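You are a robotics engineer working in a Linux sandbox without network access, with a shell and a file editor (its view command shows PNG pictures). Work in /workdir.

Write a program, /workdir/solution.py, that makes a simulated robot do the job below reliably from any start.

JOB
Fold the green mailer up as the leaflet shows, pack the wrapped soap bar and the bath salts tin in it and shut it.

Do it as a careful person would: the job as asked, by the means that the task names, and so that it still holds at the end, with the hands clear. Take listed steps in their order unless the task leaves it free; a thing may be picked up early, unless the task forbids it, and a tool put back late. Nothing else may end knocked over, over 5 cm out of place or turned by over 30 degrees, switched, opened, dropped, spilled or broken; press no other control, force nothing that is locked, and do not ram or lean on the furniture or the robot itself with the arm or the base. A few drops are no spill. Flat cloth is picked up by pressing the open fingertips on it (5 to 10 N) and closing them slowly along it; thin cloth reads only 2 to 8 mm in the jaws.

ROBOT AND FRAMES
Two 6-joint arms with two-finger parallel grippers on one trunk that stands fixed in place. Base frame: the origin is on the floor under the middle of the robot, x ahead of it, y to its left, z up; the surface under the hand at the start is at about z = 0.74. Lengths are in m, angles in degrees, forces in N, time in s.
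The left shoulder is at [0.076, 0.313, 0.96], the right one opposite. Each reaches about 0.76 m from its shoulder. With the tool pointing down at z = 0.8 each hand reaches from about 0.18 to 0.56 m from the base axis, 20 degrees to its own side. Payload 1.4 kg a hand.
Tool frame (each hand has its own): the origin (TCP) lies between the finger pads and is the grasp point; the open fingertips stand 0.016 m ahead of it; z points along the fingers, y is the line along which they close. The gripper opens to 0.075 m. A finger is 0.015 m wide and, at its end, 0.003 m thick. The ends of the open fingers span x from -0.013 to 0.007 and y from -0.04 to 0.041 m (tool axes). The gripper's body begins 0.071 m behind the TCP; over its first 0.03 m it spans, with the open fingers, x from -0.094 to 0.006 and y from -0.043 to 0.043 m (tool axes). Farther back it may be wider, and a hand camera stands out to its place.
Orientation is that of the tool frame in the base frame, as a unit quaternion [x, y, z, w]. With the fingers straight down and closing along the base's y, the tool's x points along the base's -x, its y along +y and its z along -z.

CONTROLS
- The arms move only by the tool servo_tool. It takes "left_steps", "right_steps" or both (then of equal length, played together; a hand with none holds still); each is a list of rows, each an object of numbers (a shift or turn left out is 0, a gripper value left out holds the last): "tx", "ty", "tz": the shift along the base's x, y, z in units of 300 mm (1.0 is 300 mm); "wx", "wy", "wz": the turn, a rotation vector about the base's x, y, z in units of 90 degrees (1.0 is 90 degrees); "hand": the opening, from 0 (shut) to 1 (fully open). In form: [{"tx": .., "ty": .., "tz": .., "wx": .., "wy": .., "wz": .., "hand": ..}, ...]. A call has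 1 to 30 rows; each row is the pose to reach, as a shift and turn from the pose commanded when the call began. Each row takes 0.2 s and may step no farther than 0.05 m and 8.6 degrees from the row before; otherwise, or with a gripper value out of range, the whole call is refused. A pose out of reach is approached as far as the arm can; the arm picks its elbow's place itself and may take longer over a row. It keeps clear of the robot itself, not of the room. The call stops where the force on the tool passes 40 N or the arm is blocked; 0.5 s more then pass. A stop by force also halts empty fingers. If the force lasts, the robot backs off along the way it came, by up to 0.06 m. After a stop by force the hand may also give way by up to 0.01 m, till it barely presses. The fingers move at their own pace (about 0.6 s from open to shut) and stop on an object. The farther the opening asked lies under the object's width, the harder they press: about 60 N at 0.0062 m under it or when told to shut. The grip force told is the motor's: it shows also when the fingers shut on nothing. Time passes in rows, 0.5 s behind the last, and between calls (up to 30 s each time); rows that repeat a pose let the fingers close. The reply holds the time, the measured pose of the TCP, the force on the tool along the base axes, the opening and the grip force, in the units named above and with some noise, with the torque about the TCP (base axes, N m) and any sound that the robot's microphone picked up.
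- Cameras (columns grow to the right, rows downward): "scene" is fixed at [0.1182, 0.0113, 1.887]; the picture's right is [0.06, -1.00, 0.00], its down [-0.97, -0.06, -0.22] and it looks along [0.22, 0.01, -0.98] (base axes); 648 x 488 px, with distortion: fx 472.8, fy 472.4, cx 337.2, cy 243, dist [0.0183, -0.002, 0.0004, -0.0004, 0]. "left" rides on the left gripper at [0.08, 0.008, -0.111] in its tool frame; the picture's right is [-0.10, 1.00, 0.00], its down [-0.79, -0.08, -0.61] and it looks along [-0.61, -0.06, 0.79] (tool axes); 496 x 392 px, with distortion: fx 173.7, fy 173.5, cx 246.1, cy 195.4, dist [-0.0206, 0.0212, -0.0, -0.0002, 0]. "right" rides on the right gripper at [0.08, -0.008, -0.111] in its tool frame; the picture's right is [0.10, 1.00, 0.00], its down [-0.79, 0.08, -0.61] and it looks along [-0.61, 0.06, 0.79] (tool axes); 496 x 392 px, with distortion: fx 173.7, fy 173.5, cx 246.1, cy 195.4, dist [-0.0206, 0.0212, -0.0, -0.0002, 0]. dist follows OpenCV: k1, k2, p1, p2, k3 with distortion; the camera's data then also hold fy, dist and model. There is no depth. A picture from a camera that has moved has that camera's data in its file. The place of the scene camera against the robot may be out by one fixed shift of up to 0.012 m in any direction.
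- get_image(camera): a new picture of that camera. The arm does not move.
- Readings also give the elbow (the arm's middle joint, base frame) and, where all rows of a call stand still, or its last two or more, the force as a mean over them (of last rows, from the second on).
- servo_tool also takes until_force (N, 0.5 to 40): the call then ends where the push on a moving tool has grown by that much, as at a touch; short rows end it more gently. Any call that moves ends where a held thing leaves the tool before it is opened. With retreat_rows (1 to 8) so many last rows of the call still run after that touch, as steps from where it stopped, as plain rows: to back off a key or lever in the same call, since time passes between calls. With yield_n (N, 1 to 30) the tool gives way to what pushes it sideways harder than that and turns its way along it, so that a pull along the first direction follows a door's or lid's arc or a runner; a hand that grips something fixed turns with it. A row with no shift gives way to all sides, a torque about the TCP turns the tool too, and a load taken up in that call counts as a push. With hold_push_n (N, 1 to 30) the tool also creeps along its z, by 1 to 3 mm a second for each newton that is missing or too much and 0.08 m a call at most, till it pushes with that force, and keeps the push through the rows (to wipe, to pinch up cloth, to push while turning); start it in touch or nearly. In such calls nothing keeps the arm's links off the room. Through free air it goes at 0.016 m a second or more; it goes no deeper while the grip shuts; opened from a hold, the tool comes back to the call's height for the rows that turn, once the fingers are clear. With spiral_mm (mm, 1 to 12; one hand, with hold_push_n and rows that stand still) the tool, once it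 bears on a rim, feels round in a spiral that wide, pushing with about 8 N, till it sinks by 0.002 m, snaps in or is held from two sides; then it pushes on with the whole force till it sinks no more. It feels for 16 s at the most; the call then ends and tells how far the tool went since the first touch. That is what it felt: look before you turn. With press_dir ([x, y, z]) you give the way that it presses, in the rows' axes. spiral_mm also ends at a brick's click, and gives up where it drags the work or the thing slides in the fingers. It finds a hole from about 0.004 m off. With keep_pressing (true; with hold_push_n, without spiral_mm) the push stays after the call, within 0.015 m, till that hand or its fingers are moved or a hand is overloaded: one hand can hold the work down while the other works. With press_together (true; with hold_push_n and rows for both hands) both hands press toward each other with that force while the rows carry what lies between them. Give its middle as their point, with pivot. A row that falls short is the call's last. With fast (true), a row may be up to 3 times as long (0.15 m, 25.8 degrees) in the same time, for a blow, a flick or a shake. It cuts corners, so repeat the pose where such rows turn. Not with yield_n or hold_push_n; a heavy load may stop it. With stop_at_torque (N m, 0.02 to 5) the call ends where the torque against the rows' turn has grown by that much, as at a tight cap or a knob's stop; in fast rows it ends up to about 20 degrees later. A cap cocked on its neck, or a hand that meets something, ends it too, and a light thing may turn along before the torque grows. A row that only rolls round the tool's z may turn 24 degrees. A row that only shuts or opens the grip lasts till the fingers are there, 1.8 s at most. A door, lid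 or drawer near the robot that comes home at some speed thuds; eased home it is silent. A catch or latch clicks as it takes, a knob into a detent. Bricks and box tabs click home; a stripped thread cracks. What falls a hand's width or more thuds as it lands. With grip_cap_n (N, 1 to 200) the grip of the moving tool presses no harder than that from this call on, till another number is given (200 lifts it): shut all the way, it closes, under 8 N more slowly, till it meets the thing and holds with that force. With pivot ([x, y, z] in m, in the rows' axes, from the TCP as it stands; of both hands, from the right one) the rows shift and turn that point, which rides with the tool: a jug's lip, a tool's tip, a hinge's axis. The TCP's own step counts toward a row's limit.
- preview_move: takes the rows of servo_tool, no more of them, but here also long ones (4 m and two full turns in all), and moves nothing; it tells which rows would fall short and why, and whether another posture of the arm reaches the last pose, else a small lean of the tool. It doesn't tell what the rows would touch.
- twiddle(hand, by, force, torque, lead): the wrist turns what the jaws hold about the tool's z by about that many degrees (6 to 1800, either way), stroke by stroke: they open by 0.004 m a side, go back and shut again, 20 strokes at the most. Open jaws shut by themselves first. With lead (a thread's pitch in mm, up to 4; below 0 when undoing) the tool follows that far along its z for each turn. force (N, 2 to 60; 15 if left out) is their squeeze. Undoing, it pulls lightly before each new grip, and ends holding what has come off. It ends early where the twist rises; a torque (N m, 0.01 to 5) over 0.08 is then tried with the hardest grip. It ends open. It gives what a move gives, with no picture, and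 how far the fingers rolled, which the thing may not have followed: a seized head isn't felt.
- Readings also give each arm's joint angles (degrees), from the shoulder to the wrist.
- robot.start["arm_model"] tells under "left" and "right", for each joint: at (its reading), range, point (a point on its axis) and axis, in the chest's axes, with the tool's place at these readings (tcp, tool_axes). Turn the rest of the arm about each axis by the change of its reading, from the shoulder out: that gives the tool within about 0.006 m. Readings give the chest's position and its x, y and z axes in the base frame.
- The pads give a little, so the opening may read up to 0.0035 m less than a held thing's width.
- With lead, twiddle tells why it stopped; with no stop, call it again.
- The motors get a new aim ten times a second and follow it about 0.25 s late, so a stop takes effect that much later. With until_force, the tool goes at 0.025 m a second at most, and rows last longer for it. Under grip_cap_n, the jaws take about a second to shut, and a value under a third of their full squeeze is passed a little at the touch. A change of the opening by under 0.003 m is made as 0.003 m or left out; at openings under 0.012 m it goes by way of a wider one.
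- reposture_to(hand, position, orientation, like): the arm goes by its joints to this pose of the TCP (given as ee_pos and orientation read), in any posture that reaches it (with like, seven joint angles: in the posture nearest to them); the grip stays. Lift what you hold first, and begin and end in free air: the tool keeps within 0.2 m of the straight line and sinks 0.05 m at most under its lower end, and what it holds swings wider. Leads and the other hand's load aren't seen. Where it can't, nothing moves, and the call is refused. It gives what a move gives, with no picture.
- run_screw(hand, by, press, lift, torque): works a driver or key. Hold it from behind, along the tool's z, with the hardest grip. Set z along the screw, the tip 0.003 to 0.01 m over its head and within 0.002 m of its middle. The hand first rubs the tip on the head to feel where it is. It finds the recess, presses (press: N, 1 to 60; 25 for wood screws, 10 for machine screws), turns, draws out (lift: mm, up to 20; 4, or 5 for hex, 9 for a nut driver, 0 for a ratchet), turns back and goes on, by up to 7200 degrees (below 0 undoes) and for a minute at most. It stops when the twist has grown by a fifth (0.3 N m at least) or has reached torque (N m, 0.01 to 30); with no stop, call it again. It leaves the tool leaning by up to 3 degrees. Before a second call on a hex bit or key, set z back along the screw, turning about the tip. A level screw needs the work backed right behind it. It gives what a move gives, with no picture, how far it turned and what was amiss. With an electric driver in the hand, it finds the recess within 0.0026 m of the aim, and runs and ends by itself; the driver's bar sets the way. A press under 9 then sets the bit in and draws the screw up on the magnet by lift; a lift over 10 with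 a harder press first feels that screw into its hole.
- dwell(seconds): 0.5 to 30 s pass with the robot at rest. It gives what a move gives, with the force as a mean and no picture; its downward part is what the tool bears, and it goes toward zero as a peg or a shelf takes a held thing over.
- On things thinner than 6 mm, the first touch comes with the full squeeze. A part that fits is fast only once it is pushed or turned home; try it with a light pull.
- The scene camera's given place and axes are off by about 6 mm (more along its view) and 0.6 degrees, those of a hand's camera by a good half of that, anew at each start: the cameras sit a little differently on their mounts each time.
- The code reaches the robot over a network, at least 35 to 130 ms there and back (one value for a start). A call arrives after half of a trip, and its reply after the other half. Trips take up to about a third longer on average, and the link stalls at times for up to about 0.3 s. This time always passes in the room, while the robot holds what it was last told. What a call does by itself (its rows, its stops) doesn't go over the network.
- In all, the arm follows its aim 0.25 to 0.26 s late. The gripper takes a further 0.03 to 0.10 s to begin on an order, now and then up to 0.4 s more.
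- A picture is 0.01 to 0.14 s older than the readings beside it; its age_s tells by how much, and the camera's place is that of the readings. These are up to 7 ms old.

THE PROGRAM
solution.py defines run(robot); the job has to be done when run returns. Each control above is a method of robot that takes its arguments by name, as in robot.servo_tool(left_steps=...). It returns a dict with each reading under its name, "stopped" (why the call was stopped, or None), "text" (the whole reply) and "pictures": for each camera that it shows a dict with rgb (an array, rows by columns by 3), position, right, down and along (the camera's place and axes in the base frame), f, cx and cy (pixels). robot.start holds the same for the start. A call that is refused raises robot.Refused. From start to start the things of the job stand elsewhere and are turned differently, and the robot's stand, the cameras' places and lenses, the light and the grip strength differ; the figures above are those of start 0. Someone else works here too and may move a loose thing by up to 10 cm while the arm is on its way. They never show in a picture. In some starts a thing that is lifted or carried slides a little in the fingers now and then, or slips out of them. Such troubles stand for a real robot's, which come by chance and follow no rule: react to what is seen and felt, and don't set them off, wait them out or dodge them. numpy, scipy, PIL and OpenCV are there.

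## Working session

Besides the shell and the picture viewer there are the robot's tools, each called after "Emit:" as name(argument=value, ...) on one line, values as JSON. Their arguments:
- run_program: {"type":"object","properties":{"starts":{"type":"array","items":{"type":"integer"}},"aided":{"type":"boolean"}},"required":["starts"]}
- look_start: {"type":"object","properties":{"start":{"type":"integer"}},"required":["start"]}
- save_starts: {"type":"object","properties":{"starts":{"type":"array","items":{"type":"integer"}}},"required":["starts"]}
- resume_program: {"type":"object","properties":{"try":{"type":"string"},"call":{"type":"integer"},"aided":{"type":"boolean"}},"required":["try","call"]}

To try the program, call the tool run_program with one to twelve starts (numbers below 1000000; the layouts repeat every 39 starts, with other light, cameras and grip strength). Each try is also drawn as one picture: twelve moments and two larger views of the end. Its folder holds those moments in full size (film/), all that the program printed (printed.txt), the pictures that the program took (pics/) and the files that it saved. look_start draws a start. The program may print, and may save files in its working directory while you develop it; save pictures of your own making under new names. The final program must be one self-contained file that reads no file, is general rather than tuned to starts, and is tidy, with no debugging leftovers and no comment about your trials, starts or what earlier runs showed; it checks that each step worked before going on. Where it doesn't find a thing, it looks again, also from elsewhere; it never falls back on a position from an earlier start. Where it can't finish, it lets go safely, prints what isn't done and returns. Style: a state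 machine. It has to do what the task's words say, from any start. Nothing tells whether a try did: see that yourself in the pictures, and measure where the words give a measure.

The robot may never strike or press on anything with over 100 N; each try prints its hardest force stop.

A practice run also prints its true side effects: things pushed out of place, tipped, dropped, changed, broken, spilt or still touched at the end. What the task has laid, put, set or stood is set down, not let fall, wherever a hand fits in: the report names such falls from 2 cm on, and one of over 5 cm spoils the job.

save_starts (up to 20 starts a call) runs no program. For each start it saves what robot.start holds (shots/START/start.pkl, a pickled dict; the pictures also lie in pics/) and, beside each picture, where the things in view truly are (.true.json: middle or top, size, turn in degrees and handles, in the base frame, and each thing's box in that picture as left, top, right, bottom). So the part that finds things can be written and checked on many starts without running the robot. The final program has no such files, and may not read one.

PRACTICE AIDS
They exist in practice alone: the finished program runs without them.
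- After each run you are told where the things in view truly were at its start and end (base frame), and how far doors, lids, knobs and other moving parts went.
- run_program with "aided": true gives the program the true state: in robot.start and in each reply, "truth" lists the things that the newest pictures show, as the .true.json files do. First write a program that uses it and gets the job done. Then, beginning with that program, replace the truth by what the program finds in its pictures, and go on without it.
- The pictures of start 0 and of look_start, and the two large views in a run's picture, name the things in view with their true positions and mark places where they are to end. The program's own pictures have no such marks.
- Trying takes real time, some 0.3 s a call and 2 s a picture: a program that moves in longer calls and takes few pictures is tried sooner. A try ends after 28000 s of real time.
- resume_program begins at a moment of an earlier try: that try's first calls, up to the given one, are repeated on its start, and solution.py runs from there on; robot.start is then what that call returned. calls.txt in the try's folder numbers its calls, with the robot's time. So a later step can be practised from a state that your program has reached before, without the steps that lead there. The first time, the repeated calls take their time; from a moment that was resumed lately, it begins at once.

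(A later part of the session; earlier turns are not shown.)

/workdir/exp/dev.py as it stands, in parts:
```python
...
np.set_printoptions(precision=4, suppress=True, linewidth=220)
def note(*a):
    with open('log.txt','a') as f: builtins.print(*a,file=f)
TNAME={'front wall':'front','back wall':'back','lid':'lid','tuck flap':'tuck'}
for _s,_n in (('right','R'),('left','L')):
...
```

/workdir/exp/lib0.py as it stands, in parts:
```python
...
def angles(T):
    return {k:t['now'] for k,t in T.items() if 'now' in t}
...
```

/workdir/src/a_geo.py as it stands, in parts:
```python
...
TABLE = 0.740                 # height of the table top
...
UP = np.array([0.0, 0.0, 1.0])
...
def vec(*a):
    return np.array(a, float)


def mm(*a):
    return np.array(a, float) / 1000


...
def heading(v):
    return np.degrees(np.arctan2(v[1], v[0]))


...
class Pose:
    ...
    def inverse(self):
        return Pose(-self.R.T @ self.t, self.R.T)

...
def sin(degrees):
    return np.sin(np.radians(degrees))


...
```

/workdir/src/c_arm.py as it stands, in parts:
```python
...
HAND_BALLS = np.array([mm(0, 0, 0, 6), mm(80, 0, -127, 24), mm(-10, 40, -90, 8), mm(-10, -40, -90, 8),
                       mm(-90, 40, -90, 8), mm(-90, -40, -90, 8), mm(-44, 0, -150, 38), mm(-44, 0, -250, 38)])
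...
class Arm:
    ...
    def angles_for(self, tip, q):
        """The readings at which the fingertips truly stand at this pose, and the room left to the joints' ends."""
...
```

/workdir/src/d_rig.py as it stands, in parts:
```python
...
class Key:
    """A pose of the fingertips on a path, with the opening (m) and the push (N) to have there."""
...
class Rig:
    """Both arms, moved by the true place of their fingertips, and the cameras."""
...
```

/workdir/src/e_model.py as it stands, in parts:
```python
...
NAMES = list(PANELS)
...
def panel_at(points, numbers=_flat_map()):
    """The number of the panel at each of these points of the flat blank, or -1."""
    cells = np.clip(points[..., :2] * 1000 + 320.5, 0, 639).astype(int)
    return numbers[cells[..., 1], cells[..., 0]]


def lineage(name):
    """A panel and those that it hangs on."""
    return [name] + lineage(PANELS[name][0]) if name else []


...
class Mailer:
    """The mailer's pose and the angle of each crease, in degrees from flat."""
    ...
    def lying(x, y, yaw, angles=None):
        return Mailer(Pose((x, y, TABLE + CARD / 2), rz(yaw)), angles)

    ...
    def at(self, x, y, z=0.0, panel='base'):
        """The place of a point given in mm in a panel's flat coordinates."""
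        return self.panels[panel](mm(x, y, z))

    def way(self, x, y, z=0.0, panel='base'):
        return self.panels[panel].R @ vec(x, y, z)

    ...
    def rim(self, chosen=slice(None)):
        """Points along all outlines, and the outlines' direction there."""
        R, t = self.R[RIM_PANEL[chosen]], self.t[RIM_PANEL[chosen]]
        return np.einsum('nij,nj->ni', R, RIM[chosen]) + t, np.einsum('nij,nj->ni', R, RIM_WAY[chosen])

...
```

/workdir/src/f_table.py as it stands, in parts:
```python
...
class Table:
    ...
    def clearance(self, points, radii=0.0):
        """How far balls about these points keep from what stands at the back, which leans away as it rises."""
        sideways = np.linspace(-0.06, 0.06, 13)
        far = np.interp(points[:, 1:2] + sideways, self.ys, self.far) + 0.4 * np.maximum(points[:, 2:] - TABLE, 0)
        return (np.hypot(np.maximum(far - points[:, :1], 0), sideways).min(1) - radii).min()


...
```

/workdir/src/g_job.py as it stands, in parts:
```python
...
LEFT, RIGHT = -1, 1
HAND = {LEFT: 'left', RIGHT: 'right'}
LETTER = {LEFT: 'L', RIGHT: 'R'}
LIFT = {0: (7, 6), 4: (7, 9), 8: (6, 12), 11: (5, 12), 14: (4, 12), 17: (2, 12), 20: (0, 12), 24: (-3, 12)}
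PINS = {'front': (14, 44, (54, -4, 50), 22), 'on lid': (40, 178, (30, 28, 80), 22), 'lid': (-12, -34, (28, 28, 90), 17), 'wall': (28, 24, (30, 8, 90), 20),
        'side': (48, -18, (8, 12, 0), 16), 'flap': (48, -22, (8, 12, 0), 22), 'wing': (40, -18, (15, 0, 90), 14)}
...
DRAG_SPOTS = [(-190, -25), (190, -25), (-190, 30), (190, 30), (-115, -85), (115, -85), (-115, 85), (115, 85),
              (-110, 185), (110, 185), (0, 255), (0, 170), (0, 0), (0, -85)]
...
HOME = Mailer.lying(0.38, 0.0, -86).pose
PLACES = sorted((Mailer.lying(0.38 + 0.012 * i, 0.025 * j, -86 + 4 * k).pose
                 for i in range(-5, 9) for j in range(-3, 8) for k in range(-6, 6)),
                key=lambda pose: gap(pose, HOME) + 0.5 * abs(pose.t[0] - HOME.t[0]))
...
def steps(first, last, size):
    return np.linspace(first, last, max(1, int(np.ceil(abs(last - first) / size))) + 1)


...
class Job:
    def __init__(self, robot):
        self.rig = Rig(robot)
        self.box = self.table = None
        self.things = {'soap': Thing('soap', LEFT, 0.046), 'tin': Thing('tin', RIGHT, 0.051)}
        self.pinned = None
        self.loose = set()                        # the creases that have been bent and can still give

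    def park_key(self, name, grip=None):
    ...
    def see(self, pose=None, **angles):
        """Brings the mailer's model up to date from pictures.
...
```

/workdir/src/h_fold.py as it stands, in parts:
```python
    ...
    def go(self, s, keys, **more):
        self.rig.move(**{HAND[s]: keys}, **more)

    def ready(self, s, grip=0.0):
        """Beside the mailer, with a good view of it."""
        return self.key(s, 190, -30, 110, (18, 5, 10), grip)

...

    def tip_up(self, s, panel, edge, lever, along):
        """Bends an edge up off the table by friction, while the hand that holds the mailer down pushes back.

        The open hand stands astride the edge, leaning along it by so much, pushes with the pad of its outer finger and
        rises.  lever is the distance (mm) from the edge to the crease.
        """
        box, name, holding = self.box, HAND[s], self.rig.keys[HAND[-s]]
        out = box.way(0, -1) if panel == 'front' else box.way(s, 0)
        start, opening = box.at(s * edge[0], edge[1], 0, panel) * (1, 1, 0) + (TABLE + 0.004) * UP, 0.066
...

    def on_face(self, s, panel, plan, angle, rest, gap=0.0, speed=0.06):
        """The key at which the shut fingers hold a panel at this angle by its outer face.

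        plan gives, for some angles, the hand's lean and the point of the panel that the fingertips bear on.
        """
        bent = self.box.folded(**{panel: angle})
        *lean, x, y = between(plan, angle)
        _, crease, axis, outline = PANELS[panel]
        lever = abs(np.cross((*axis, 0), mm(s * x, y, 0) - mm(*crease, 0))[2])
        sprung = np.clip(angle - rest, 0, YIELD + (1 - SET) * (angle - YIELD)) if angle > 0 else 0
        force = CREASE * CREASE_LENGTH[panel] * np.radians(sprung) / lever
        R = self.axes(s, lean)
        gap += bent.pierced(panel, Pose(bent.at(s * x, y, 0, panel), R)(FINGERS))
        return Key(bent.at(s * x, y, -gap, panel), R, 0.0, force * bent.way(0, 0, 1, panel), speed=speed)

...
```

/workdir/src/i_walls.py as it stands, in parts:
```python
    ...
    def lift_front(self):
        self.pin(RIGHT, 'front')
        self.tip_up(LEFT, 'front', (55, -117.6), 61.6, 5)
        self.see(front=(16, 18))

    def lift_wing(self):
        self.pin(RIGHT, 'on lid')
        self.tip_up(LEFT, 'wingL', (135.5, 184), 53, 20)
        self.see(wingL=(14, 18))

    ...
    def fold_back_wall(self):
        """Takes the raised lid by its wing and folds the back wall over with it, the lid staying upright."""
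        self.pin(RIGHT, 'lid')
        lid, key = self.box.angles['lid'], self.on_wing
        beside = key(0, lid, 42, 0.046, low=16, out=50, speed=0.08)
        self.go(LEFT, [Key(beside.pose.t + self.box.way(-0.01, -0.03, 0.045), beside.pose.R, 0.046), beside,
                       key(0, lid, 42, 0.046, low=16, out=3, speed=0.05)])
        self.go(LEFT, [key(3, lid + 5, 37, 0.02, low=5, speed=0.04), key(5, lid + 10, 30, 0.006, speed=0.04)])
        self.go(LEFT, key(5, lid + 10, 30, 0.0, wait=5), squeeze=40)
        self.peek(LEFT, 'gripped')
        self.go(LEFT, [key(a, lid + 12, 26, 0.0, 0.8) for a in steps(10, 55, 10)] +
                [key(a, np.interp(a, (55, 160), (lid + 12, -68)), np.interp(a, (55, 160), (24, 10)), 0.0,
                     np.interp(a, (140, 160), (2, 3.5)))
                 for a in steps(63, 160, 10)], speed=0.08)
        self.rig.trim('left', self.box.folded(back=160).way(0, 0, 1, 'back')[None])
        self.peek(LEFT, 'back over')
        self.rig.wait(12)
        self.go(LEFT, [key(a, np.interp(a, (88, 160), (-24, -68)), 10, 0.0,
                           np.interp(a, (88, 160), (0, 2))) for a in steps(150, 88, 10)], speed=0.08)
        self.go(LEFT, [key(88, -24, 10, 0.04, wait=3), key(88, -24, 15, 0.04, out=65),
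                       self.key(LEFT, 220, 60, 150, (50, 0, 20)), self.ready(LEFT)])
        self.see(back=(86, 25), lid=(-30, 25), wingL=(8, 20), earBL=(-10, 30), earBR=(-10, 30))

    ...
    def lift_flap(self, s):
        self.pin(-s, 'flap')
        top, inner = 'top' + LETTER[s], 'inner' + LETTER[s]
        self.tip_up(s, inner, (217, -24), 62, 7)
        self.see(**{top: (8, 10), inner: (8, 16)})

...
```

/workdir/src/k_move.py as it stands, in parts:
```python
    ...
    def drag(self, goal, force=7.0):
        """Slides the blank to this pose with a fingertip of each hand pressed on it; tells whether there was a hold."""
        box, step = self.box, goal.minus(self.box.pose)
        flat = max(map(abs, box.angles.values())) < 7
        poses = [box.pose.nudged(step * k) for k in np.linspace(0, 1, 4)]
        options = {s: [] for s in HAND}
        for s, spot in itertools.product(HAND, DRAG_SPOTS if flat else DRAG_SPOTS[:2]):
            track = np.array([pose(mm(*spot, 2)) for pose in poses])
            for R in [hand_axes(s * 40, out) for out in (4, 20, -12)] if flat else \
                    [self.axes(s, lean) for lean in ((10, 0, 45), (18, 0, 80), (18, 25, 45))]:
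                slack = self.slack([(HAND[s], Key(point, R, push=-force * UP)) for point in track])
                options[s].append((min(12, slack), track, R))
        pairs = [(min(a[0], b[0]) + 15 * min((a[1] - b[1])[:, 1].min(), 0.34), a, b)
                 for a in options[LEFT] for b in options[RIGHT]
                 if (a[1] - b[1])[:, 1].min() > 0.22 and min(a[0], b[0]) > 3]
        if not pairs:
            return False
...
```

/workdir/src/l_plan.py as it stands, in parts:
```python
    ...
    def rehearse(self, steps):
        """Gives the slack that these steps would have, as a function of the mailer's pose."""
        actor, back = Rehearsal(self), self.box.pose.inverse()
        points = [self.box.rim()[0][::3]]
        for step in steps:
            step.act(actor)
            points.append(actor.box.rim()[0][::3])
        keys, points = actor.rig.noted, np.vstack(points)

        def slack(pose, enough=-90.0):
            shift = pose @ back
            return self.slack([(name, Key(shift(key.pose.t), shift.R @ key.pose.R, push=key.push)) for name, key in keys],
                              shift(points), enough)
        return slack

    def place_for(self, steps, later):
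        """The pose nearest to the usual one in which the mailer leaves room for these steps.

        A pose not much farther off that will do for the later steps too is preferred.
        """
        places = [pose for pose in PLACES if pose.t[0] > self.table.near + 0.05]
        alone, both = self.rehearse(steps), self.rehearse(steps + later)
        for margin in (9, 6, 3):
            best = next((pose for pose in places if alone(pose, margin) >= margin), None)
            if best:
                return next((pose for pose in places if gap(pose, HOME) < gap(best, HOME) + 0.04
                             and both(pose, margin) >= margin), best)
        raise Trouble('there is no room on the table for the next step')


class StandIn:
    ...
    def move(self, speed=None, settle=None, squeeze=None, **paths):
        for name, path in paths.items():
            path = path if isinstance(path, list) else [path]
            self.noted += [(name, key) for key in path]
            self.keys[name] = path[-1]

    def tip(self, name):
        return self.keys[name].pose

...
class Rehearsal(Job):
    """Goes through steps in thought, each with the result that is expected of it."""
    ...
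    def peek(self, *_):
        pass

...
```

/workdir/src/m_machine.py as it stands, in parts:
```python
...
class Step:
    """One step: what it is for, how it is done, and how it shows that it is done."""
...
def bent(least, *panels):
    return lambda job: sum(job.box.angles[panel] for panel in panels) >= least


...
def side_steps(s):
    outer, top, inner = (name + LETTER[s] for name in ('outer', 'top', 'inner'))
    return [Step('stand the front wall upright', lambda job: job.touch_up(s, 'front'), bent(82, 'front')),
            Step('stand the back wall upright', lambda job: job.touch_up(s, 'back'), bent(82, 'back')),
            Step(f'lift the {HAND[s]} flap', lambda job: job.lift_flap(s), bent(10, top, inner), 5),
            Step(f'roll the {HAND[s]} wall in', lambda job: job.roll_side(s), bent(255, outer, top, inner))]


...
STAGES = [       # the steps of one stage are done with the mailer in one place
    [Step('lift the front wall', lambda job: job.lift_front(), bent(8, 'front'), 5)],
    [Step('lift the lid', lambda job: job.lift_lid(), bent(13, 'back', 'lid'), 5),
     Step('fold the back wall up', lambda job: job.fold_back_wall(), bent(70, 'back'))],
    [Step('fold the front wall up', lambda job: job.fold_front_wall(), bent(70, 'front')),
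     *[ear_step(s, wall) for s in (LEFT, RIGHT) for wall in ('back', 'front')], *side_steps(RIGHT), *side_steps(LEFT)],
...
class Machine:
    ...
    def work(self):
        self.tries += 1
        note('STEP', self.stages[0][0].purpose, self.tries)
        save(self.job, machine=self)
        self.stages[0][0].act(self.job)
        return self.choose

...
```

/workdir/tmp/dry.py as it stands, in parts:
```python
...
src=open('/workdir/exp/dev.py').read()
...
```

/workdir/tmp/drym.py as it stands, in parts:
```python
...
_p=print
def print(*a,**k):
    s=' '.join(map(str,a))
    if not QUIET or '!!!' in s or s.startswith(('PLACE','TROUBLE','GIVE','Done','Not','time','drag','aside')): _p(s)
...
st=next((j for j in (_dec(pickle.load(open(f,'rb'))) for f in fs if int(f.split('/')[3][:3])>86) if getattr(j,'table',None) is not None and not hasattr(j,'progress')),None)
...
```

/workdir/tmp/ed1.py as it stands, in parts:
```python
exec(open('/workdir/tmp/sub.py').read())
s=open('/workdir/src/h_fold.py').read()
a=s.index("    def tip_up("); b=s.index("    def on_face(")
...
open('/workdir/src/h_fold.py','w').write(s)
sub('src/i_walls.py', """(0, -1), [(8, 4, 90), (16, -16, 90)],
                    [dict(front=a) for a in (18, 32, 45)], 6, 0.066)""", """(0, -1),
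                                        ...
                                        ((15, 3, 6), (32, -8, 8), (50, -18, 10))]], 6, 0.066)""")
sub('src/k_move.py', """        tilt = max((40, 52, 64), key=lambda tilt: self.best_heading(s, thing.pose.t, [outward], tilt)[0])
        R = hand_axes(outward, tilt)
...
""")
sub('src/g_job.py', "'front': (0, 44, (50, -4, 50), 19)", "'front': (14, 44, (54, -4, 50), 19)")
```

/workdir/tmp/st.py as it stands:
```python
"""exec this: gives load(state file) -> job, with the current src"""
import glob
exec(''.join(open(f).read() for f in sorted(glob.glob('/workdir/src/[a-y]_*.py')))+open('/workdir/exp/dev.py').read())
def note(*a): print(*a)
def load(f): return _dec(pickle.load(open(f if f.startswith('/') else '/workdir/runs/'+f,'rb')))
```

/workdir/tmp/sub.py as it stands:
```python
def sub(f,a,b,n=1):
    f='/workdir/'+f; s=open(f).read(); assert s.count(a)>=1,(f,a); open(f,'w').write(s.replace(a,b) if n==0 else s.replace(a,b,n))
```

Emit:
resume_program(try="091_start5", call=80, aided=true)

```text
start 5: the program ran to its end; ended at 363 s after 174 calls; force stops 0; side effects: pillow box is still touched; picture: runs/104_start5/film.png
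truly, at the start (base frame, m): green mailer middle [0.339, 0.135, 0.741], turned -120.0 degrees; wrapped soap bar middle [0.478, 0.261, 0.751], turned 83.0 degrees; green mailer inside top [0.343, 0.133, 0.742], turned -120.0 degrees; bath salts tin middle [0.578, -0.073, 0.749], turned -6.0 degrees; green mailer left front ear middle [0.321, 0.276, 0.741], turned to -0.0 degrees (shut 90.0, open 0.0); green mailer front wall middle [0.264, 0.178, 0.741], turned to -0.0 degrees (shut 90.0, open 0.0); green mailer left outer wall middle [0.4, 0.241, 0.741], turned to -0.0 degrees (shut 90.0, open 0.0); green mailer left wall top middle [0.416, 0.27, 0.741], turned to 0.0 degrees (shut 90.0, open 0.0); green mailer left inner wall middle [0.433, 0.298, 0.741], turned to -0.0 degrees (shut 90.0, open 0.0); green mailer left back ear middle [0.47, 0.191, 0.741], turned to 0.0 degrees (shut 90.0, open 0.0); green mailer back wall middle [0.415, 0.092, 0.741], turned to 0.0 degrees (shut 90.0, open 0.0); green mailer right front ear middle [0.209, 0.079, 0.741], turned to -0.0 degrees (shut 90.0, open 0.0); green mailer right outer wall middle [0.279, 0.029, 0.741], turned to -0.0 degrees (shut 90.0, open 0.0); leaflet middle [0.626, -0.365, 0.873], turned -77.0 degrees; green mailer right wall top middle [0.262, 0.0, 0.741], turned to -0.0 degrees (shut 90.0, open 0.0); green mailer left lid wing middle [0.543, 0.14, 0.741], turned to 0.0 degrees (shut 90.0, open 0.0)
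truly, at the end (base frame, m): green mailer middle [0.378, 0.004, 0.741], turned -91.0 degrees; wrapped soap bar middle [0.518, 0.454, 0.749], turned 4.0 degrees; green mailer inside top [0.382, 0.004, 0.742], turned -91.0 degrees; bath salts tin middle [0.366, -0.472, 0.749], turned -10.0 degrees; green mailer front wall middle [0.291, 0.005, 0.741], turned to 0.0 degrees (shut 90.0, open 0.0); green mailer left outer wall middle [0.379, 0.126, 0.741], turned to 0.1 degrees (shut 90.0, open 0.0); green mailer left front ear middle [0.294, 0.118, 0.741], turned to 0.0 degrees (shut 90.0, open 0.0); green mailer left wall top middle [0.38, 0.159, 0.741], turned to 8.4 degrees (shut 90.0, open 0.0); green mailer right inner wall middle [0.375, -0.184, 0.747], turned to 4.3 degrees (shut 90.0, open 0.0); green mailer back wall middle [0.465, 0.003, 0.741], turned to 0.0 degrees (shut 90.0, open 0.0); green mailer left back ear middle [0.465, 0.116, 0.741], turned to 0.0 degrees (shut 90.0, open 0.0); green mailer right wall top middle [0.376, -0.151, 0.741], turned to 5.2 degrees (shut 90.0, open 0.0); green mailer left inner wall middle [0.38, 0.191, 0.75], turned to 7.0 degrees (shut 90.0, open 0.0); green mailer right outer wall middle [0.376, -0.118, 0.741], turned to 0.2 degrees (shut 90.0, open 0.0); green mailer right front ear middle [0.291, -0.108, 0.741], turned to 0.0 degrees (shut 90.0, open 0.0); green mailer right back ear middle [0.462, -0.11, 0.741], turned to 0.0 degrees (shut 90.0, open 0.0)
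truly, parts that move: green mailer left front ear turns from 90 (shut) to 0 (open) degrees: -0 at the start, -0 to -0 on the way, 0 at the end; green mailer front wall turns from 90 (shut) to 0 (open) degrees: -0 at the start, -0 to 11.8 on the way, 0 at the end; green mailer left outer wall turns from 90 (shut) to 0 (open) degrees: -0 at the start, -0 to 11.7 on the way, 0.1 at the end; green mailer left wall top turns from 90 (shut) to 0 (open) degrees: 0 at the start, 0 to 25.9 on the way, 8.4 at the end; green mailer left inner wall turns from 90 (shut) to 0 (open) degrees: -0 at the start, -0 to 22.6 on the way, 7 at the end; green mailer left back ear turns from 90 (shut) to 0 (open) degrees: 0 at the start, 0 to 0 on the way, 0 at the end; green mailer back wall turns from 90 (shut) to 0 (open) degrees: 0 at the start, 0 to 0 on the way, 0 at the end; green mailer right front ear turns from 90 (shut) to 0 (open) degrees: -0 at the start, -0 to -0 on the way, 0 at the end
```

```bash
cd /workdir && ./lg 200 | grep -v SEE
```

```text
== /workdir/runs/104_start5
> left front (-3, 18) 6 (3, 8) [-1.5  3.  -2.7] | -2 5 -1.2 | -41 14 14.8 | -41 16 14.3 th [0.8] | -26 19 8.8 th [0.8]
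> left front (-3, 18) 5 (5, 8) [-2.1  3.1 -1.7] | -2 6 -0.8 | -1 6 -1.7 | -0 6 -1.8 th [5.6] | -0 11 -1.2 th [11.1]
> left front (-3, 18) 6 (6, 8) [-2.1  3.1 -2.6] | -22 10 9.1 | -39 16 13.8 | -41 17 14.2 th [0.8] | -25 19 8.6 th [0.8]
> left front (-3, 18) 5 (3, 8) [-2.   3.2 -1.9] | -2 5 -0.9 | -2 5 -1.7 | -0 5 -1.9 th [5.2] | 0 10 -1.5 th [10.1]
> right front (-3, 18) 6 (3, 8) [-2.1  1.5  0.5] | -27 13 -14.5 | -41 18 -14.5 | -41 18 -14.5 th [0.9] | -25 21 -7.0 th [0.9]
> right front (-3, 18) 5 (5, 8) [-2.2  1.8  0.5] | -3 5 1.8 | -2 7 1.6 | -1 7 1.9 th [7.4] | -0 12 1.2 th [11.8]
> right front (-3, 18) 6 (6, 8) [-2.8  1.7  0.9] | -25 12 -14.5 | -39 17 -14.2 | -41 19 -14.3 th [0.9] | -25 20 -6.6 th [0.9]
> right front (-3, 18) 5 (3, 8) [-2.3  1.7  0.7] | -2 6 1.5 | -2 6 1.5 | -0 7 1.7 th [6.9] | -0 11 1.5 th [11.1]
> left innerL (8, -20) 6  [-0.4  0.2  4.2] | -1 10 -0.1 | -30 12 -7.8 | -28 9 -7.7 th [0.8, 0.7] | -21 22 -4.5 th [0.8, 0.7]
> left innerL (-4, 20) 6  [1.2 0.4 1. ] | -1 8 -0.2 | -2 11 0.1 | -1 11 -0.3 th [5.7, 5.5] | -2 23 0.0 th [9.3, 9.4]
> left innerL (-4, 20) 6  [1.  0.3 0.6] | -1 10 0.1 | -1 10 0.6 | -1 11 0.3 th [5.3, 5.1] | -33 52 -4.8 th [22.6, 25.9]
> right innerR (8, -20) 6  [-0.8  0.7 -2.1] | -0 9 0.1 | -29 11 3.6 | -27 9 3.1 th [0.5, 0.4] | -21 23 0.9 th [0.5, 0.4]
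> right innerR (-4, 20) 6  [-2.2  2.4 -0. ] | -1 7 -0.5 | -2 8 -1.1 | -1 9 -0.7 th [5.4, 5.3] | -2 20 -1.2 th [6.6, 6.9]
> right innerR (-4, 20) 6  [-2.1  0.1 -0.7] | -1 9 -0.3 | -2 10 -0.6 | -2 10 -0.4 th [5.4, 5.2] | -29 50 4.0 th [18.4, 21.0]
SAVED call 254 t=362.9 end
```

```bash
cd /workdir && python3 - <<'E'
exec(open('/workdir/tmp/sub.py').read())
s=open('src/h_fold.py').read()
a=s.index('    def tip_up('); b=s.index('    def on_face(')
s=s[:a]+'''    def tip_up(self, s, panel, edge, lever, end):
        """Bends an edge, lever mm from its crease, up off the table to this angle, against the other hand's hold.

        The open hand stands astride the edge.  One corner of its outer fingertip pushes on the edge and takes it a
        little way up by friction; then the hand rolls and twists, which brings the other corner under the board.
        """
        box, name, holding = self.box, HAND[s], self.rig.keys[HAND[-s]]
        out = box.way(0, -1) if panel == 'front' else box.way(s, 0)
        start, opening = box.at(s * edge[0], edge[1], 0, panel) * (1, 1, 0) + (TABLE + 0.002) * UP, 0.066
        force = EDGE_PUSHES[self.attempt % len(EDGE_PUSHES)]

        def axes(roll, twist):
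            return self.axes(s, (roll, 6, 90 - twist) if panel == 'front' else (6, roll, twist))

        corner = vec(-0.007, np.sign(axes(0, 0)[:, 1] @ out) * opening / 2, 0)

        def key(height, lean, push=0.0, gap=0.0, down=0.0, up=0.0, speed=0.04, wait=0):
            place = start + ((gap - lever + np.sqrt(lever ** 2 - height ** 2)) * out + (height + up) * UP) / 1000
            return Key(place - axes(*lean) @ corner, axes(*lean), opening, -push * out - down * UP, wait, speed)

        def braced(*keys):
            self.rig.move(**{name: list(keys), HAND[-s]: [
                Key(holding.pose.t, holding.pose.R, push=holding.push - 0.7 * out * (key.push @ out)) for key in keys]})
            return 1000 * self.rig.tip(name)(corner)

        level, rolled, under, height = (-4, 4), (19, 4), (19, -8), 7
        self.go(s, [key(0, level, gap=9, up=70, speed=None), key(0, level, gap=9, up=10, speed=0.1), key(0, level, gap=8),
                    key(0, level, gap=8, down=3)])
        first = braced(key(0, level, 0.3 * force, down=3), key(0, level, 0.7 * force, down=3),
                       key(0, level, force, down=3, wait=2), key(0, level, force, down=0.8, wait=1))
        for _ in range(3):
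            gone = braced(key(height, level, force)) - first
            if gone[2] > 4.4:
                break
            height += 5.2 - gone[2]
        note('      lift', force, np.round([gone @ out, gone[2], height], 1))
        if gone @ out > -10:
            gone = braced(key(height, rolled, force), key(height, rolled, force, wait=1), key(height, under, force)) - first
            note('      rolled', np.round([gone @ out, gone[2]], 1))
        if gone @ out > -10:
            heights = lever * sin(steps(14, end, 8))
            braced(*[key(height, under, 3.2) for height in heights])
            self.peek(s, 'tipped')
            height = heights[-1]
        braced(key(height, under, speed=0.1), key(0, under, gap=9, up=height + 8, speed=0.1))
        self.go(s, [key(0, under, gap=12, up=85, speed=None), self.ready(s)])

'''+s[b:]
open('src/h_fold.py','w').write(s)
sub('src/g_job.py',"LIFT = {0: (7, 6), 4: (7, 9), 8: (6, 12), 11: (5, 12), 14: (4, 12), 17: (2, 12), 20: (0, 12), 24: (-3, 12)}\n","EDGE_PUSHES = (4.6, 4.0, 5.2, 3.5, 4.8, 5.8, 3.0)\n")
sub('src/g_job.py',"'on lid': (40, 178, (30, 28, 80), 22)","'on lid': (45, 145, (30, 28, 80), 20)")
sub('src/g_job.py',"        self.pinned = None\n        self.loose","        self.pinned = None\n        self.attempt = 0\n        self.loose")
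sub('src/l_plan.py',"        self.loose = set()\n","        self.loose, self.attempt = set(), 0\n")
sub('src/m_machine.py',"        self.tries += 1\n","        self.job.attempt = self.tries\n        self.tries += 1\n")
sub('src/i_walls.py',"(55, -117.6), 61.6, 5)","(50, -117.6), 61.6, 45)")
sub('src/i_walls.py',"(135.5, 184), 53, 20)\n        self.see(wingL=(14, 18))","(135.5, 187), 53, 55)\n        self.see(wingL=(24, 26))")
sub('src/i_walls.py',"(217, -24), 62, 7)","(217, -18), 62, 58)")
sub('src/i_walls.py','''        lid, key = self.box.angles['lid'], self.on_wing
        beside = key(0, lid, 42, 0.046, low=16, out=50, speed=0.08)
        self.go(LEFT, [Key(beside.pose.t + self.box.way(-0.01, -0.03, 0.045), beside.pose.R, 0.046), beside,
                       key(0, lid, 42, 0.046, low=16, out=3, speed=0.05)])
''','''        lid, key = 18, self.on_wing
        under = key(0, lid, 42, 0.046, low=16, out=3).pose
        self.go(LEFT, [Key(under.t + self.box.way(*mm(x, y, z)), under.R, 0.046, speed=speed)
                       for x, y, z, speed in ((-45, -20, 70, None), (-34, 0, 14, 0.08), (-30, 0, 3, 0.04), (0, 0, 3, 0.04))])
''')
sub('src/i_walls.py','''"""Takes the raised lid by its wing and''','''"""Takes the lid by its raised wing and''')
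sub('src/m_machine.py',"Step('lift the lid', lambda job: job.lift_lid(), bent(13, 'back', 'lid'), 5)","Step('lift the lid\\'s wing', lambda job: job.lift_wing(), bent(12, 'wingL'), 10)")
sub('src/m_machine.py',"bent(8, 'front'), 5)","bent(8, 'front'), 10)")
sub('src/m_machine.py',"bent(10, top, inner), 5)","bent(9, top, inner), 10)")
sub('exp/dev.py',"def note(*a):\n","def note(*a):\n    if isinstance(__import__('sys')._getframe(1).f_locals.get('self'),Rehearsal): return\n")
E
cat > /tmp/chk.py <<'E'
exec(open('/workdir/tmp/st.py').read())
job=load('091_start5/state_80.pkl'); box=job.box
for s in (-1,1):
  for panel in ('front','side'):
    out = box.way(0, -1) if panel == 'front' else box.way(s, 0)
    ax=lambda roll,twist: job.axes(s, (roll, 6, 90 - twist) if panel == 'front' else (6, roll, twist))
    d=mm(-13,0,0)  # A-B
    print(s,panel,'A-B level: out,z',np.round([1000*(ax(-4,4)@d)@out,1000*(ax(-4,4)@d)[2]],1),'under',np.round([1000*(ax(19,-8)@d)@out,1000*(ax(19,-8)@d)[2]],1))
E
python3 /tmp/chk.py; cat tmp/drym.py | head -60
```

```text
-1 front A-B level: out,z [-1.  -0.8] under [2.2 4. ]
-1 side A-B level: out,z [-0.9 -0.8] under [1.8 4. ]
1 front A-B level: out,z [-1.  -0.8] under [2.2 4. ]
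1 side A-B level: out,z [-0.9 -0.8] under [1.8 4. ]
"""drym.py start [quiet]: the whole machine without the robot, on a surveyed layout"""
import sys; S=int(sys.argv[1]); QUIET=len(sys.argv)>2
sys.argv=['dry.py','/workdir/tmp/empty.py','/workdir/runs/017_start8/state_49.pkl']
open('/workdir/tmp/empty.py','w').write('def main(job): pass\n')
_p=print
def print(*a,**k):
    s=' '.join(map(str,a))
    if not QUIET or '!!!' in s or s.startswith(('PLACE','TROUBLE','GIVE','Done','Not','time','drag','aside')): _p(s)
exec(open('/workdir/tmp/dry.py').read().replace("exec(open('/workdir/exp/ops.py')","#"))
import time
old=job; job=Job.__new__(Job); job.__dict__.update(old.__dict__); job.things={'soap': Thing('soap', LEFT, 0.046), 'tin': Thing('tin', RIGHT, 0.051)}; job.pinned=None; job.rig.gains={}
for a in job.rig.arms.values(): a.rest=a.solve(Pose((0.33,a.side*0.18,0.86),DOWN),a.q)[0]
fs=sorted(glob.glob(f'/workdir/runs/*_start{S}/state_*.pkl'),key=lambda f:(-int(f.split('/')[3][:3]),int(f.split('_')[-1][:-4])))
st=next((j for j in (_dec(pickle.load(open(f,'rb'))) for f in fs if int(f.split('/')[3][:3])>86) if getattr(j,'table',None) is not None and not hasattr(j,'progress')),None)
if st: job.box,job.table,job.things=st.box,st.table,st.things
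else:
    V,B,T_,shift=survey(S); balance(V,B); job.box=B
    for th in job.things.values(): th.find(V)
    job.table=Table(V,B,job.things.values())
Job.survey=nothing; Job.search=nothing; Job.check_grip=nothing
Thing.fit=lambda self,v,near,*a: (0.8,self.pose)
def _dsee(self,pose=None,**k):
    self.box=Mailer(pose or self.box.pose,self.box.angles|{n:v[0] for n,v in k.items()})
    if pose is not None: print('drag',self.box.pose.t[:2],round(self.box.yaw),'clear',round(1000*self.table.clearance(self.box.rim()[0])))
Job.see=_dsee
_dn=Job.draw_near
def dn(self,thing,toward):
    _dn(self,thing,toward); thing.pose=Pose(thing.pose.t+0.12*unit(toward-thing.pose.t),thing.pose.R); print('aside: slid',thing.name,thing.pose.t)
Job.draw_near=dn
t0=time.time(); Machine(job).run(); print('time',round(T[0]),'cpu',round(time.time()-t0))
```

```bash
cd /workdir && sed -i 's/job.pinned=None; job.rig.gains={}/job.pinned=None; job.rig.gains={}; job.attempt=0; job.loose=set(); job.rig.astray=set()/' tmp/drym.py && export OMP_NUM_THREADS=1 OPENBLAS_NUM_THREADS=1 && (timeout 400 python3 tmp/drym.py 5 q > tmp/d5.txt 2>&1 & timeout 400 python3 tmp/drym.py 1 q > tmp/d1.txt 2>&1; wait); for f in tmp/d5.txt tmp/d1.txt; do grep -v "^drag" $f | cut -c1-170 | awk '!s[substr($0,1,40)]++' | head -24; echo; done
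```

```text
(no output)
```

```bash
cd /workdir && cat tmp/d5.txt | tail -5; cat tmp/dry.py | cut -c1-220
```

```text
"""dry.py exp.py state.pkl : runs main(job) without the robot; prints reach room and clearances per move"""
exec(open('/workdir/tmp/plan.py').read())
src=open('/workdir/exp/dev.py').read()
exec(src[:src.index('_look=Rig.look')].replace("def note(*a):\n    with open('log.txt','a') as f: builtins.print(*a,file=f)","note=print"))
DRY=True
job=_dec(pickle.load(open(sys.argv[2],'rb')))
for n in SIDES: ARMS[n]=job.rig.arms[n]
def nothing(*a,**k): return None
sync=obs=tell=rep=save=nothing; Job.peek=nothing
def arm_points(name,q,opening):
    arm=job.rig.arms[name]; _,P,A=arm.chain(q+arm.errors[:6])
    fore=unit(P[2]-P[3]); n=np.cross(A[3],fore); n*=np.sign(n[2]); el=P[2]+0.06*n-0.06*fore
    C=np.array(_cyl(P[4],P[4]-0.06*A[4],0.031)+_cyl(P[3]-0.036*A[3],P[3]+0.036*A[3],0.031)+_cyl(P[3],P[4],0.028)+_cyl(P[3],el,0.032)+_cyl(el,P[2],0.045)+_cyl(P[2]-0.05*A[2],P[2]+0.05*A[2],0.035)+_cyl(P[2],P[1],0.035))
    return arm.tip_pose(q)(cloud(opening)),C
cmd={n:(job.rig.arms[n].q+job.rig.arms[n].give(job.rig.arms[n].q,job.rig.keys[n].push),job.rig.width(n)) for n in SIDES}
T=[0.0]
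def move(self,speed=0.15,settle=1,squeeze=None,**paths):
    paths={n:p if isinstance(p,list) else [p] for n,p in paths.items()}; rows=self.rows(paths,speed)
    N=len(next(iter(rows.values()))); T[0]+=0.2*(N+settle)+0.6; worst={n:{} for n in paths}; rm={n:(99,0) for n in paths}; gap=(99,0)
    for i in range(N):
        for n in paths:
            arm=self.arms[n]; pose,g,push=rows[n][i]; q_,r=arm.angles_for(pose,arm.q); rm[n]=min(rm[n],(r,i)); arm.q=q_ if r>-8 else arm.q
            if 'VERB' in globals(): print(i,n[0],np.round(np.degrees(q_)),round(r))
            cmd[n]=(arm.q+arm.give(arm.q,push),cmd[n][1] if g is None else g); self.reply[n+'_width']=cmd[n][1]
            if job.box is not None:
                H,C=arm_points(n,arm.q,cmd[n][1]); P=np.vstack([H[cloud(cmd[n][1])[:,2]<-TIPZ],C])
                for k in NAMES[1:]:
                    if job.box.panels[k](OUTLINE[k])[:,2].max()>TABLE+0.004: worst[n][k]=min(worst[n].get(k,(99,0)),(pdist(P,job.box,k).min(),i))
                worst[n]['table']=min(worst[n].get('table',(99,0)),((P[:,2].min()-TABLE)*1000,i))
        if i%2==0 or i==N-1:
            A,B=(np.vstack(arm_points(n,*cmd[n]))[::2] for n in SIDES)
            gap=min(gap,(cKDTree(A).query(B,distance_upper_bound=0.1)[0].min()*1000,i))
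            A,B=(np.vstack(arm_points(n,self.arms[n].q,cmd[n][1]))[::2] for n in SIDES)
            gap=min(gap,(cKDTree(A).query(B,distance_upper_bound=0.1)[0].min()*1000+0.01,i))
    for n,p in paths.items():
        self.keys[n]=p[-1]; f=sys._getframe(1)
        while f.f_code.co_name in('go','<lambda>'): f=f.f_back
        if rm[n][0]<8 or gap[0]<35 or min([v[0] for v in worst[n].values()]+[9])<8: print(f'{f.f_code.co_name}:{f.f_lineno} {n[0]} rows {N} room {rm[n][0]:.0f}@{rm[n][1]}'+(' !!!' if rm[n][0]<3 else ''),f'arm {gap[0]:.0f
TIPZ=0.022
Rig.move=move; Rig.trim=nothing; Rig.wait=nothing;  Rig.look=nothing
exec(open('/workdir/exp/ops.py').read().replace('Job.peek=_peek','').replace('Job.see=','_see=').replace('def obs(','def _obs('))
def _dsee(self,**k): self.box=self.box.folded(**{n:v[0] for n,v in k.items()})
Job.see=_dsee
exec(compile(open(sys.argv[1]).read(),sys.argv[1],'exec'))
main(job); print('time',round(T[0]))
```

```bash
cd /workdir && export OMP_NUM_THREADS=1 OPENBLAS_NUM_THREADS=1 && timeout -s INT 100 python3 -u tmp/drym.py 5 q 2>&1 | cut -c1-170 | grep -v "^    \|^drag" | tail -24; uptime
```

```text
time 0
Traceback (most recent call last):
  File "/workdir/tmp/drym.py", line 30, in <module>
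  File "<string>", line 1910, in run
  File "<string>", line 1955, in place
  File "<string>", line 1805, in place_for
  File "<string>", line 1805, in <genexpr>
  File "<string>", line 1793, in slack
  File "<string>", line 1778, in slack
  File "<string>", line 276, in angles_for
  File "<string>", line 245, in solve
KeyboardInterrupt
 19:57:02 up 16:54,  0 users,  load average: 1.14, 1.34, 0.76
```

```bash
cd /workdir && cat > tmp/slk.py <<'E'
import sys,time
exec(open('/workdir/tmp/st.py').read())
job=load(sys.argv[1]); job.attempt=0; job.loose=set()
Job.peek=lambda *a:None; note=lambda *a:None; rep=note
def worst(steps,pose):
    actor,back=Rehearsal(job),job.box.pose.inverse(); res=[]
    for st in steps:
        n0=len(actor.rig.noted); st.act(actor); shift=pose@back; w=(99,None)
        ang={n:a.rest for n,a in job.rig.arms.items()}
        for i,(name,key) in enumerate(actor.rig.noted[n0:]):
            P=shift@key.pose; ang[name],room=job.rig.arms[name].angles_for(P,ang[name]); c=job.table.clearance(P(HAND_BALLS[:,:3]),HAND_BALLS[:,3])/0.003
            if min(room,c)<w[0]: w=(round(min(room,c),1),f'{name[0]}{i}'+('T' if c<room else ''))
        res.append(w)
    return res
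steps=eval(sys.argv[2])
for p in eval(sys.argv[3]):
    t=time.time(); print(p,worst(steps,Mailer.lying(*p).pose),round(job.table.clearance(Mailer.lying(*p,job.box.angles).rim()[0])/0.003))
E
python3 tmp/slk.py 091_start5/state_80.pkl "STAGES[0]+STAGES[1]" "[(0.368,0.013,-89.6),(0.38,0,-86),(0.40,0,-86),(0.36,0.05,-80),(0.34,0.05,-80),(0.33,0.0,-86),(0.35,0.08,-74)]"
```

```text
Traceback (most recent call last):
  File "/workdir/tmp/slk.py", line 17, in <module>
    t=time.time(); print(p,worst(steps,Mailer.lying(*p).pose),round(job.table.clearance(Mailer.lying(*p,job.box.angles).rim()[0])/0.003))
                           ~~~~~^^^^^^^^^^^^^^^^^^^^^^^^^^^^^
  File "/workdir/tmp/slk.py", line 8, in worst
    n0=len(actor.rig.noted); st.act(actor); shift=pose@back; w=(99,None)
                             ~~~~~~^^^^^^^
  File "<string>", line 1886, in <lambda>
  File "<string>", line 1281, in lift_front
  File "<string>", line 1235, in tip_up
TypeError: 'list' object is not callable
```

```bash
cd /workdir && sed -i 's/\bsteps\b/stps/g' tmp/slk.py && python3 tmp/slk.py 091_start5/state_80.pkl "STAGES[0]+STAGES[1]" "[(0.368,0.013,-89.6),(0.38,0,-86),(0.40,0,-86),(0.36,0.05,-80),(0.34,0.05,-80),(0.33,0.0,-86),(0.35,0.08,-74)]"
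```

```text
(0.368, 0.013, -89.6) [(np.float64(25.9), 'r4T'), (-90.0, 'l9'), (np.float64(6.4), 'l10')] 17
(0.38, 0, -86) [(np.float64(17.9), 'r38T'), (-90.0, 'l9'), (np.float64(3.0), 'r0T')] 14
(0.4, 0, -86) [(np.float64(11.2), 'r4T'), (-90.0, 'l9'), (-90.0, 'l10')] 12
(0.36, 0.05, -80) [(np.float64(22.3), 'r4T'), (np.float64(8.6), 'l9'), (np.float64(12.2), 'l32')] 19
(0.34, 0.05, -80) [(np.float64(10.3), 'l7'), (np.float64(15.7), 'l9'), (np.float64(7.5), 'l32')] 25
(0.33, 0.0, -86) [(np.float64(2.9), 'l21'), (np.float64(6.6), 'l9'), (np.float64(11.7), 'l32')] 17
(0.35, 0.08, -74) [(np.float64(9.5), 'l20'), (np.float64(19.3), 'l9'), (np.float64(4.2), 'l32')] 25
```

```bash
cd /workdir && export OMP_NUM_THREADS=1 OPENBLAS_NUM_THREADS=1 && sed 's/^t0=time.time(); Machine.*//' tmp/drym.py > /tmp/dd.py && cat >> /tmp/dd.py <<'E'
a=job.rehearse(STAGES[0])
for p in PLACES[:3]:
    t=time.time(); _p(p.t,a(p),time.time()-t,job.table.near)
actor=Rehearsal(job); actor.lift_front(); _p(len(actor.rig.noted)); 
for n,k in actor.rig.noted[::3]: _p(n,job.box.pose.inverse()(k.pose.t)*1000)
E
timeout 100 python3 -u /tmp/dd.py 5 q 2>&1 | tail -24 | cut -c1-150
```

```text
time 0
[0.38  0.    0.741] 13.960185930376301 0.03546571731567383 0.16999999999999998
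[0.38  0.    0.741] 13.33333333333333 0.035663604736328125 0.16999999999999998
[0.38  0.    0.741] 13.547419522450932 0.03368949890136719 0.16999999999999998
41
right [ 19. -12. 100.]
right [14. 44.  3.]
left [-59.2623 -94.414   15.0341]
left [-59.2623 -85.414    5.0341]
left [-59.2623 -85.414    5.0341]
right [14. 44.  1.]
right [14. 44.  1.]
left [-52.2117 -83.6527  10.7603]
right [14. 44.  1.]
left [-52.2117 -76.0656  34.0936]
right [14. 44.  1.]
right [14. 44.  1.]
left [-52.2117 -93.0517  55.3181]
left [-52.2117 -96.0517  88.7603]
```

```bash
cd /workdir && export OMP_NUM_THREADS=1 OPENBLAS_NUM_THREADS=1 && sed 's/^t0=time.time(); Machine.*//' tmp/drym.py > /tmp/dd.py && cat >> /tmp/dd.py <<'E'
t=time.time(); p=job.place_for(STAGES[0],STAGES[1]); _p(p.t,heading(p.R[:,0]),time.time()-t)
a=job.rehearse(STAGES[1])
for q in PLACES[:200:20]: _p(q.t,heading(q.R[:,0]),a(q))
E
timeout 100 python3 -u /tmp/dd.py 5 q 2>&1 | tail -24 | cut -c1-150; sed -n 1803,1807p <(cat src/[a-y]_*.py)
```

```text
time 0
[0.38  0.    0.741] -85.99999999991401 1.5009205341339111
[0.38  0.    0.741] -85.99999999991401 -90.0
[0.392 0.    0.741] -77.99999999992198 -90.0
[0.392 0.025 0.741] -81.99999999991799 -90.0
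[0.392 0.    0.741] -73.999999999926 -90.0
[0.38  0.05  0.741] -85.99999999991401 -90.0
[0.356 0.025 0.741] -93.999999999906 -90.0
[0.416 0.    0.741] -89.99999999990999 -90.0
[0.392 0.025 0.741] -101.999999999898 -90.0
[0.404 0.025 0.741] -73.999999999926 -90.0
[0.416 0.025 0.741] -81.99999999991799 -90.0
        alone, both = self.rehearse(steps), self.rehearse(steps + later)
        for margin in (9, 6, 3):
            best = next((pose for pose in places if alone(pose, margin) >= margin), None)
            if best:
                return next((pose for pose in places if gap(pose, HOME) < gap(best, HOME) + 0.04
```

```bash
cd /workdir && python3 - <<'E'
exec(open('/workdir/tmp/sub.py').read())
s=open('src/l_plan.py').read()
a=s.index("        keys, points = actor.rig.noted"); b=s.index("    def place_for(")
s=s[:a]+'''        keys, points = actor.rig.noted, np.vstack(points)

        def placed(keys, shift):
            return [(name, Key(shift(key.pose.t), shift.R @ key.pose.R, push=key.push)) for name, key in keys]

        def slack(pose, enough=-90.0):
            least = self.slack(placed(tightest, pose @ back), (pose @ back)(points), enough)
            return least if least < enough else min(least, self.slack(placed(keys, pose @ back), enough=enough))

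        tightest = sorted(keys[::2], key=lambda pair: self.slack(placed([pair], HOME @ back)))[:5]
        return slack

'''+s[b:]
open('src/l_plan.py','w').write(s)
s=open('tmp/dry.py').read()
s=s.replace('''exec(src[:src.index('_look=Rig.look')].replace("def note(*a):\\n    with open('log.txt','a') as f: builtins.print(*a,file=f)","note=print"))''','''exec(src[:src.index('_look=Rig.look')].replace("with open('log.txt','a') as f: builtins.print(*a,file=f)","print(*a)"))''')
open('tmp/dry.py','w').write(s)
E
rm -f log.txt; export OMP_NUM_THREADS=1 OPENBLAS_NUM_THREADS=1 && (timeout 400 python3 -u tmp/drym.py 5 q > tmp/d5.txt 2>&1 & timeout 400 python3 -u tmp/drym.py 1 q > tmp/d1.txt 2>&1; wait); for f in tmp/d5.txt tmp/d1.txt; do grep -v "^drag" $f | cut -c1-170 | awk '!s[substr($0,1,40)]++' | head -24; echo; done
```

```text
time 0
PLACE [0.38  0.    0.741] -85.99999999991401 cramped True gap 0.17835201990808408
PLACE [0.344 0.05  0.741] -81.99999999991799 cramped True gap 0.06274436305285994
TROUBLE there is no room on the table for the next step

time 0
PLACE [0.428 0.    0.741] -89.99999999990999 cramped True gap 0.08976952771749361
PLACE [0.38  0.075 0.741] -73.999999999926 cramped True gap 0.10090927369942505
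TROUBLE there is no hold to slide the blank by
Not done: lift the lid's wing, fold the back wall up, fold the front wall up, fold the left ears in, fold the right ears in, stand the front wall upright, stand the back 
GIVE UP there is no hold to slide the blank by
time 256 cpu 273
```

```bash
cd /workdir && python3 - <<'E'
exec(open('/workdir/tmp/sub.py').read())
sub('src/k_move.py',"        flat = max(map(abs, box.angles.values())) < 7\n","""        low = max(map(abs, box.angles.values())) < 40
        spots = [spot for spot in DRAG_SPOTS
                 if sum(abs(box.angles[name]) for name in lineage(NAMES[panel_at(mm(*spot))])[:-1]) < 7]
""")
sub('src/k_move.py',"DRAG_SPOTS if flat else DRAG_SPOTS[:2]","spots if low else DRAG_SPOTS[:2]")
sub('src/k_move.py',"for out in (4, 20, -12)] if flat else","for out in (4, 20, -12)] if low else")
E
export OMP_NUM_THREADS=1 OPENBLAS_NUM_THREADS=1; timeout 60 python3 -u tmp/drym.py 5 2>&1 | grep -v "^ *lift \|^ *rolled" | cut -c1-150 | tail -22
```

```text
time 0
hover soap 0.8 [0. 0. 0. 0. 0. 0.]
hover soap 0.8 [0. 0. 0. 0. 0. 0.]
hover tin 0.8 [0. 0. 0. 0. 0. 0.]
hover tin 0.8 [0. 0. 0. 0. 0. 0.]
drag [0.3253 0.1399] -118 clear 257
PLACE [0.38  0.    0.741] -85.99999999991401 cramped True gap 0.17835201990808408
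drag [0.369  0.0281] -93 clear 60
drag [0.38 0.  ] -86 clear 42
STEP lift the front wall 1
pin:1185 r rows 16 room 33@10  table8@14
braced:1216 r rows 7 room 33@4 arm 45@2 table8@6
braced:1216 r rows 1 room 33@0 arm 46@0 table8@0
braced:1216 r rows 13 room 33@4 arm 49@0 table8@2
braced:1216 r rows 10 room 33@3  table8@6
braced:1216 r rows 3 room 33@0  table8@0
PLACE [0.344 0.05  0.741] -81.99999999991799 cramped True gap 0.06274436305285994
drag [0.344 0.05 ] -82 clear 79
STEP lift the lid's wing 1
STEP fold the back wall up 1
fold_back_wall:1301 l rows 17 room 25@10  wingL1@16
fold_back_wall:1303 l rows 6 room 27@0  wingL4@0
```

```bash
cd /workdir && export OMP_NUM_THREADS=1 OPENBLAS_NUM_THREADS=1; sed -i 's/^stps=eval/if len(sys.argv)>4: job.box=job.box.folded(**eval(sys.argv[4]))\nstps=eval/; s/w=(round(min(room,c),1)/w=(int(min(room,c))/; s/res.append(w)/res.append(f"{w[0]}{w[1]}")/; s/return res/return " ".join(res)/' tmp/slk.py; python3 tmp/slk.py 091_start5/state_80.pkl "STAGES[2]" "[(0.38,0,-86),(0.368,0.025,-86),(0.40,0.025,-86),(0.36,0.05,-80),(0.40,0.05,-80),(0.39,0.05,-90)]" "dict(front=16,back=86,lid=-30)"
```

```text
(0.38, 0, -86) 19l6 29l9 14l1 -2r14T 18r1 22r0 -8r4T 19r11T 14r13T 22l9 15l0 25l23 35l10 18
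(0.368, 0.025, -86) 7l6 24l28 7l1 -2r13T 19r1 24r0 -4r4T 23r11T 15r13T 17l9 15l0 13l23 23l35 22
(0.4, 0.025, -86) 20l28 28r0T 19l1 -8r10T 26r1 29r0 -12r5T 12r11T 5r13T 21l9 15l0 34r2 34r2 12
(0.36, 0.05, -80) -5l8 9l43 2l1 -3r10T 23r1 25r1 -9r5T 18r11T 7r12T 13l9 15l0 -13l24 6l10 19
(0.4, 0.05, -80) 16l28 26l27 16l1 -12r11T 23r36T 23r6T -12r5T 5r11T -2r13T 19l9 15l0 26l23 31r2 8
(0.39, 0.05, -90) 17l27 28l9 14l1 -2r14T 29r1 31r0 -6r4T 21r11T 13r13T 18l9 15l1 33r2 31l28 20
```

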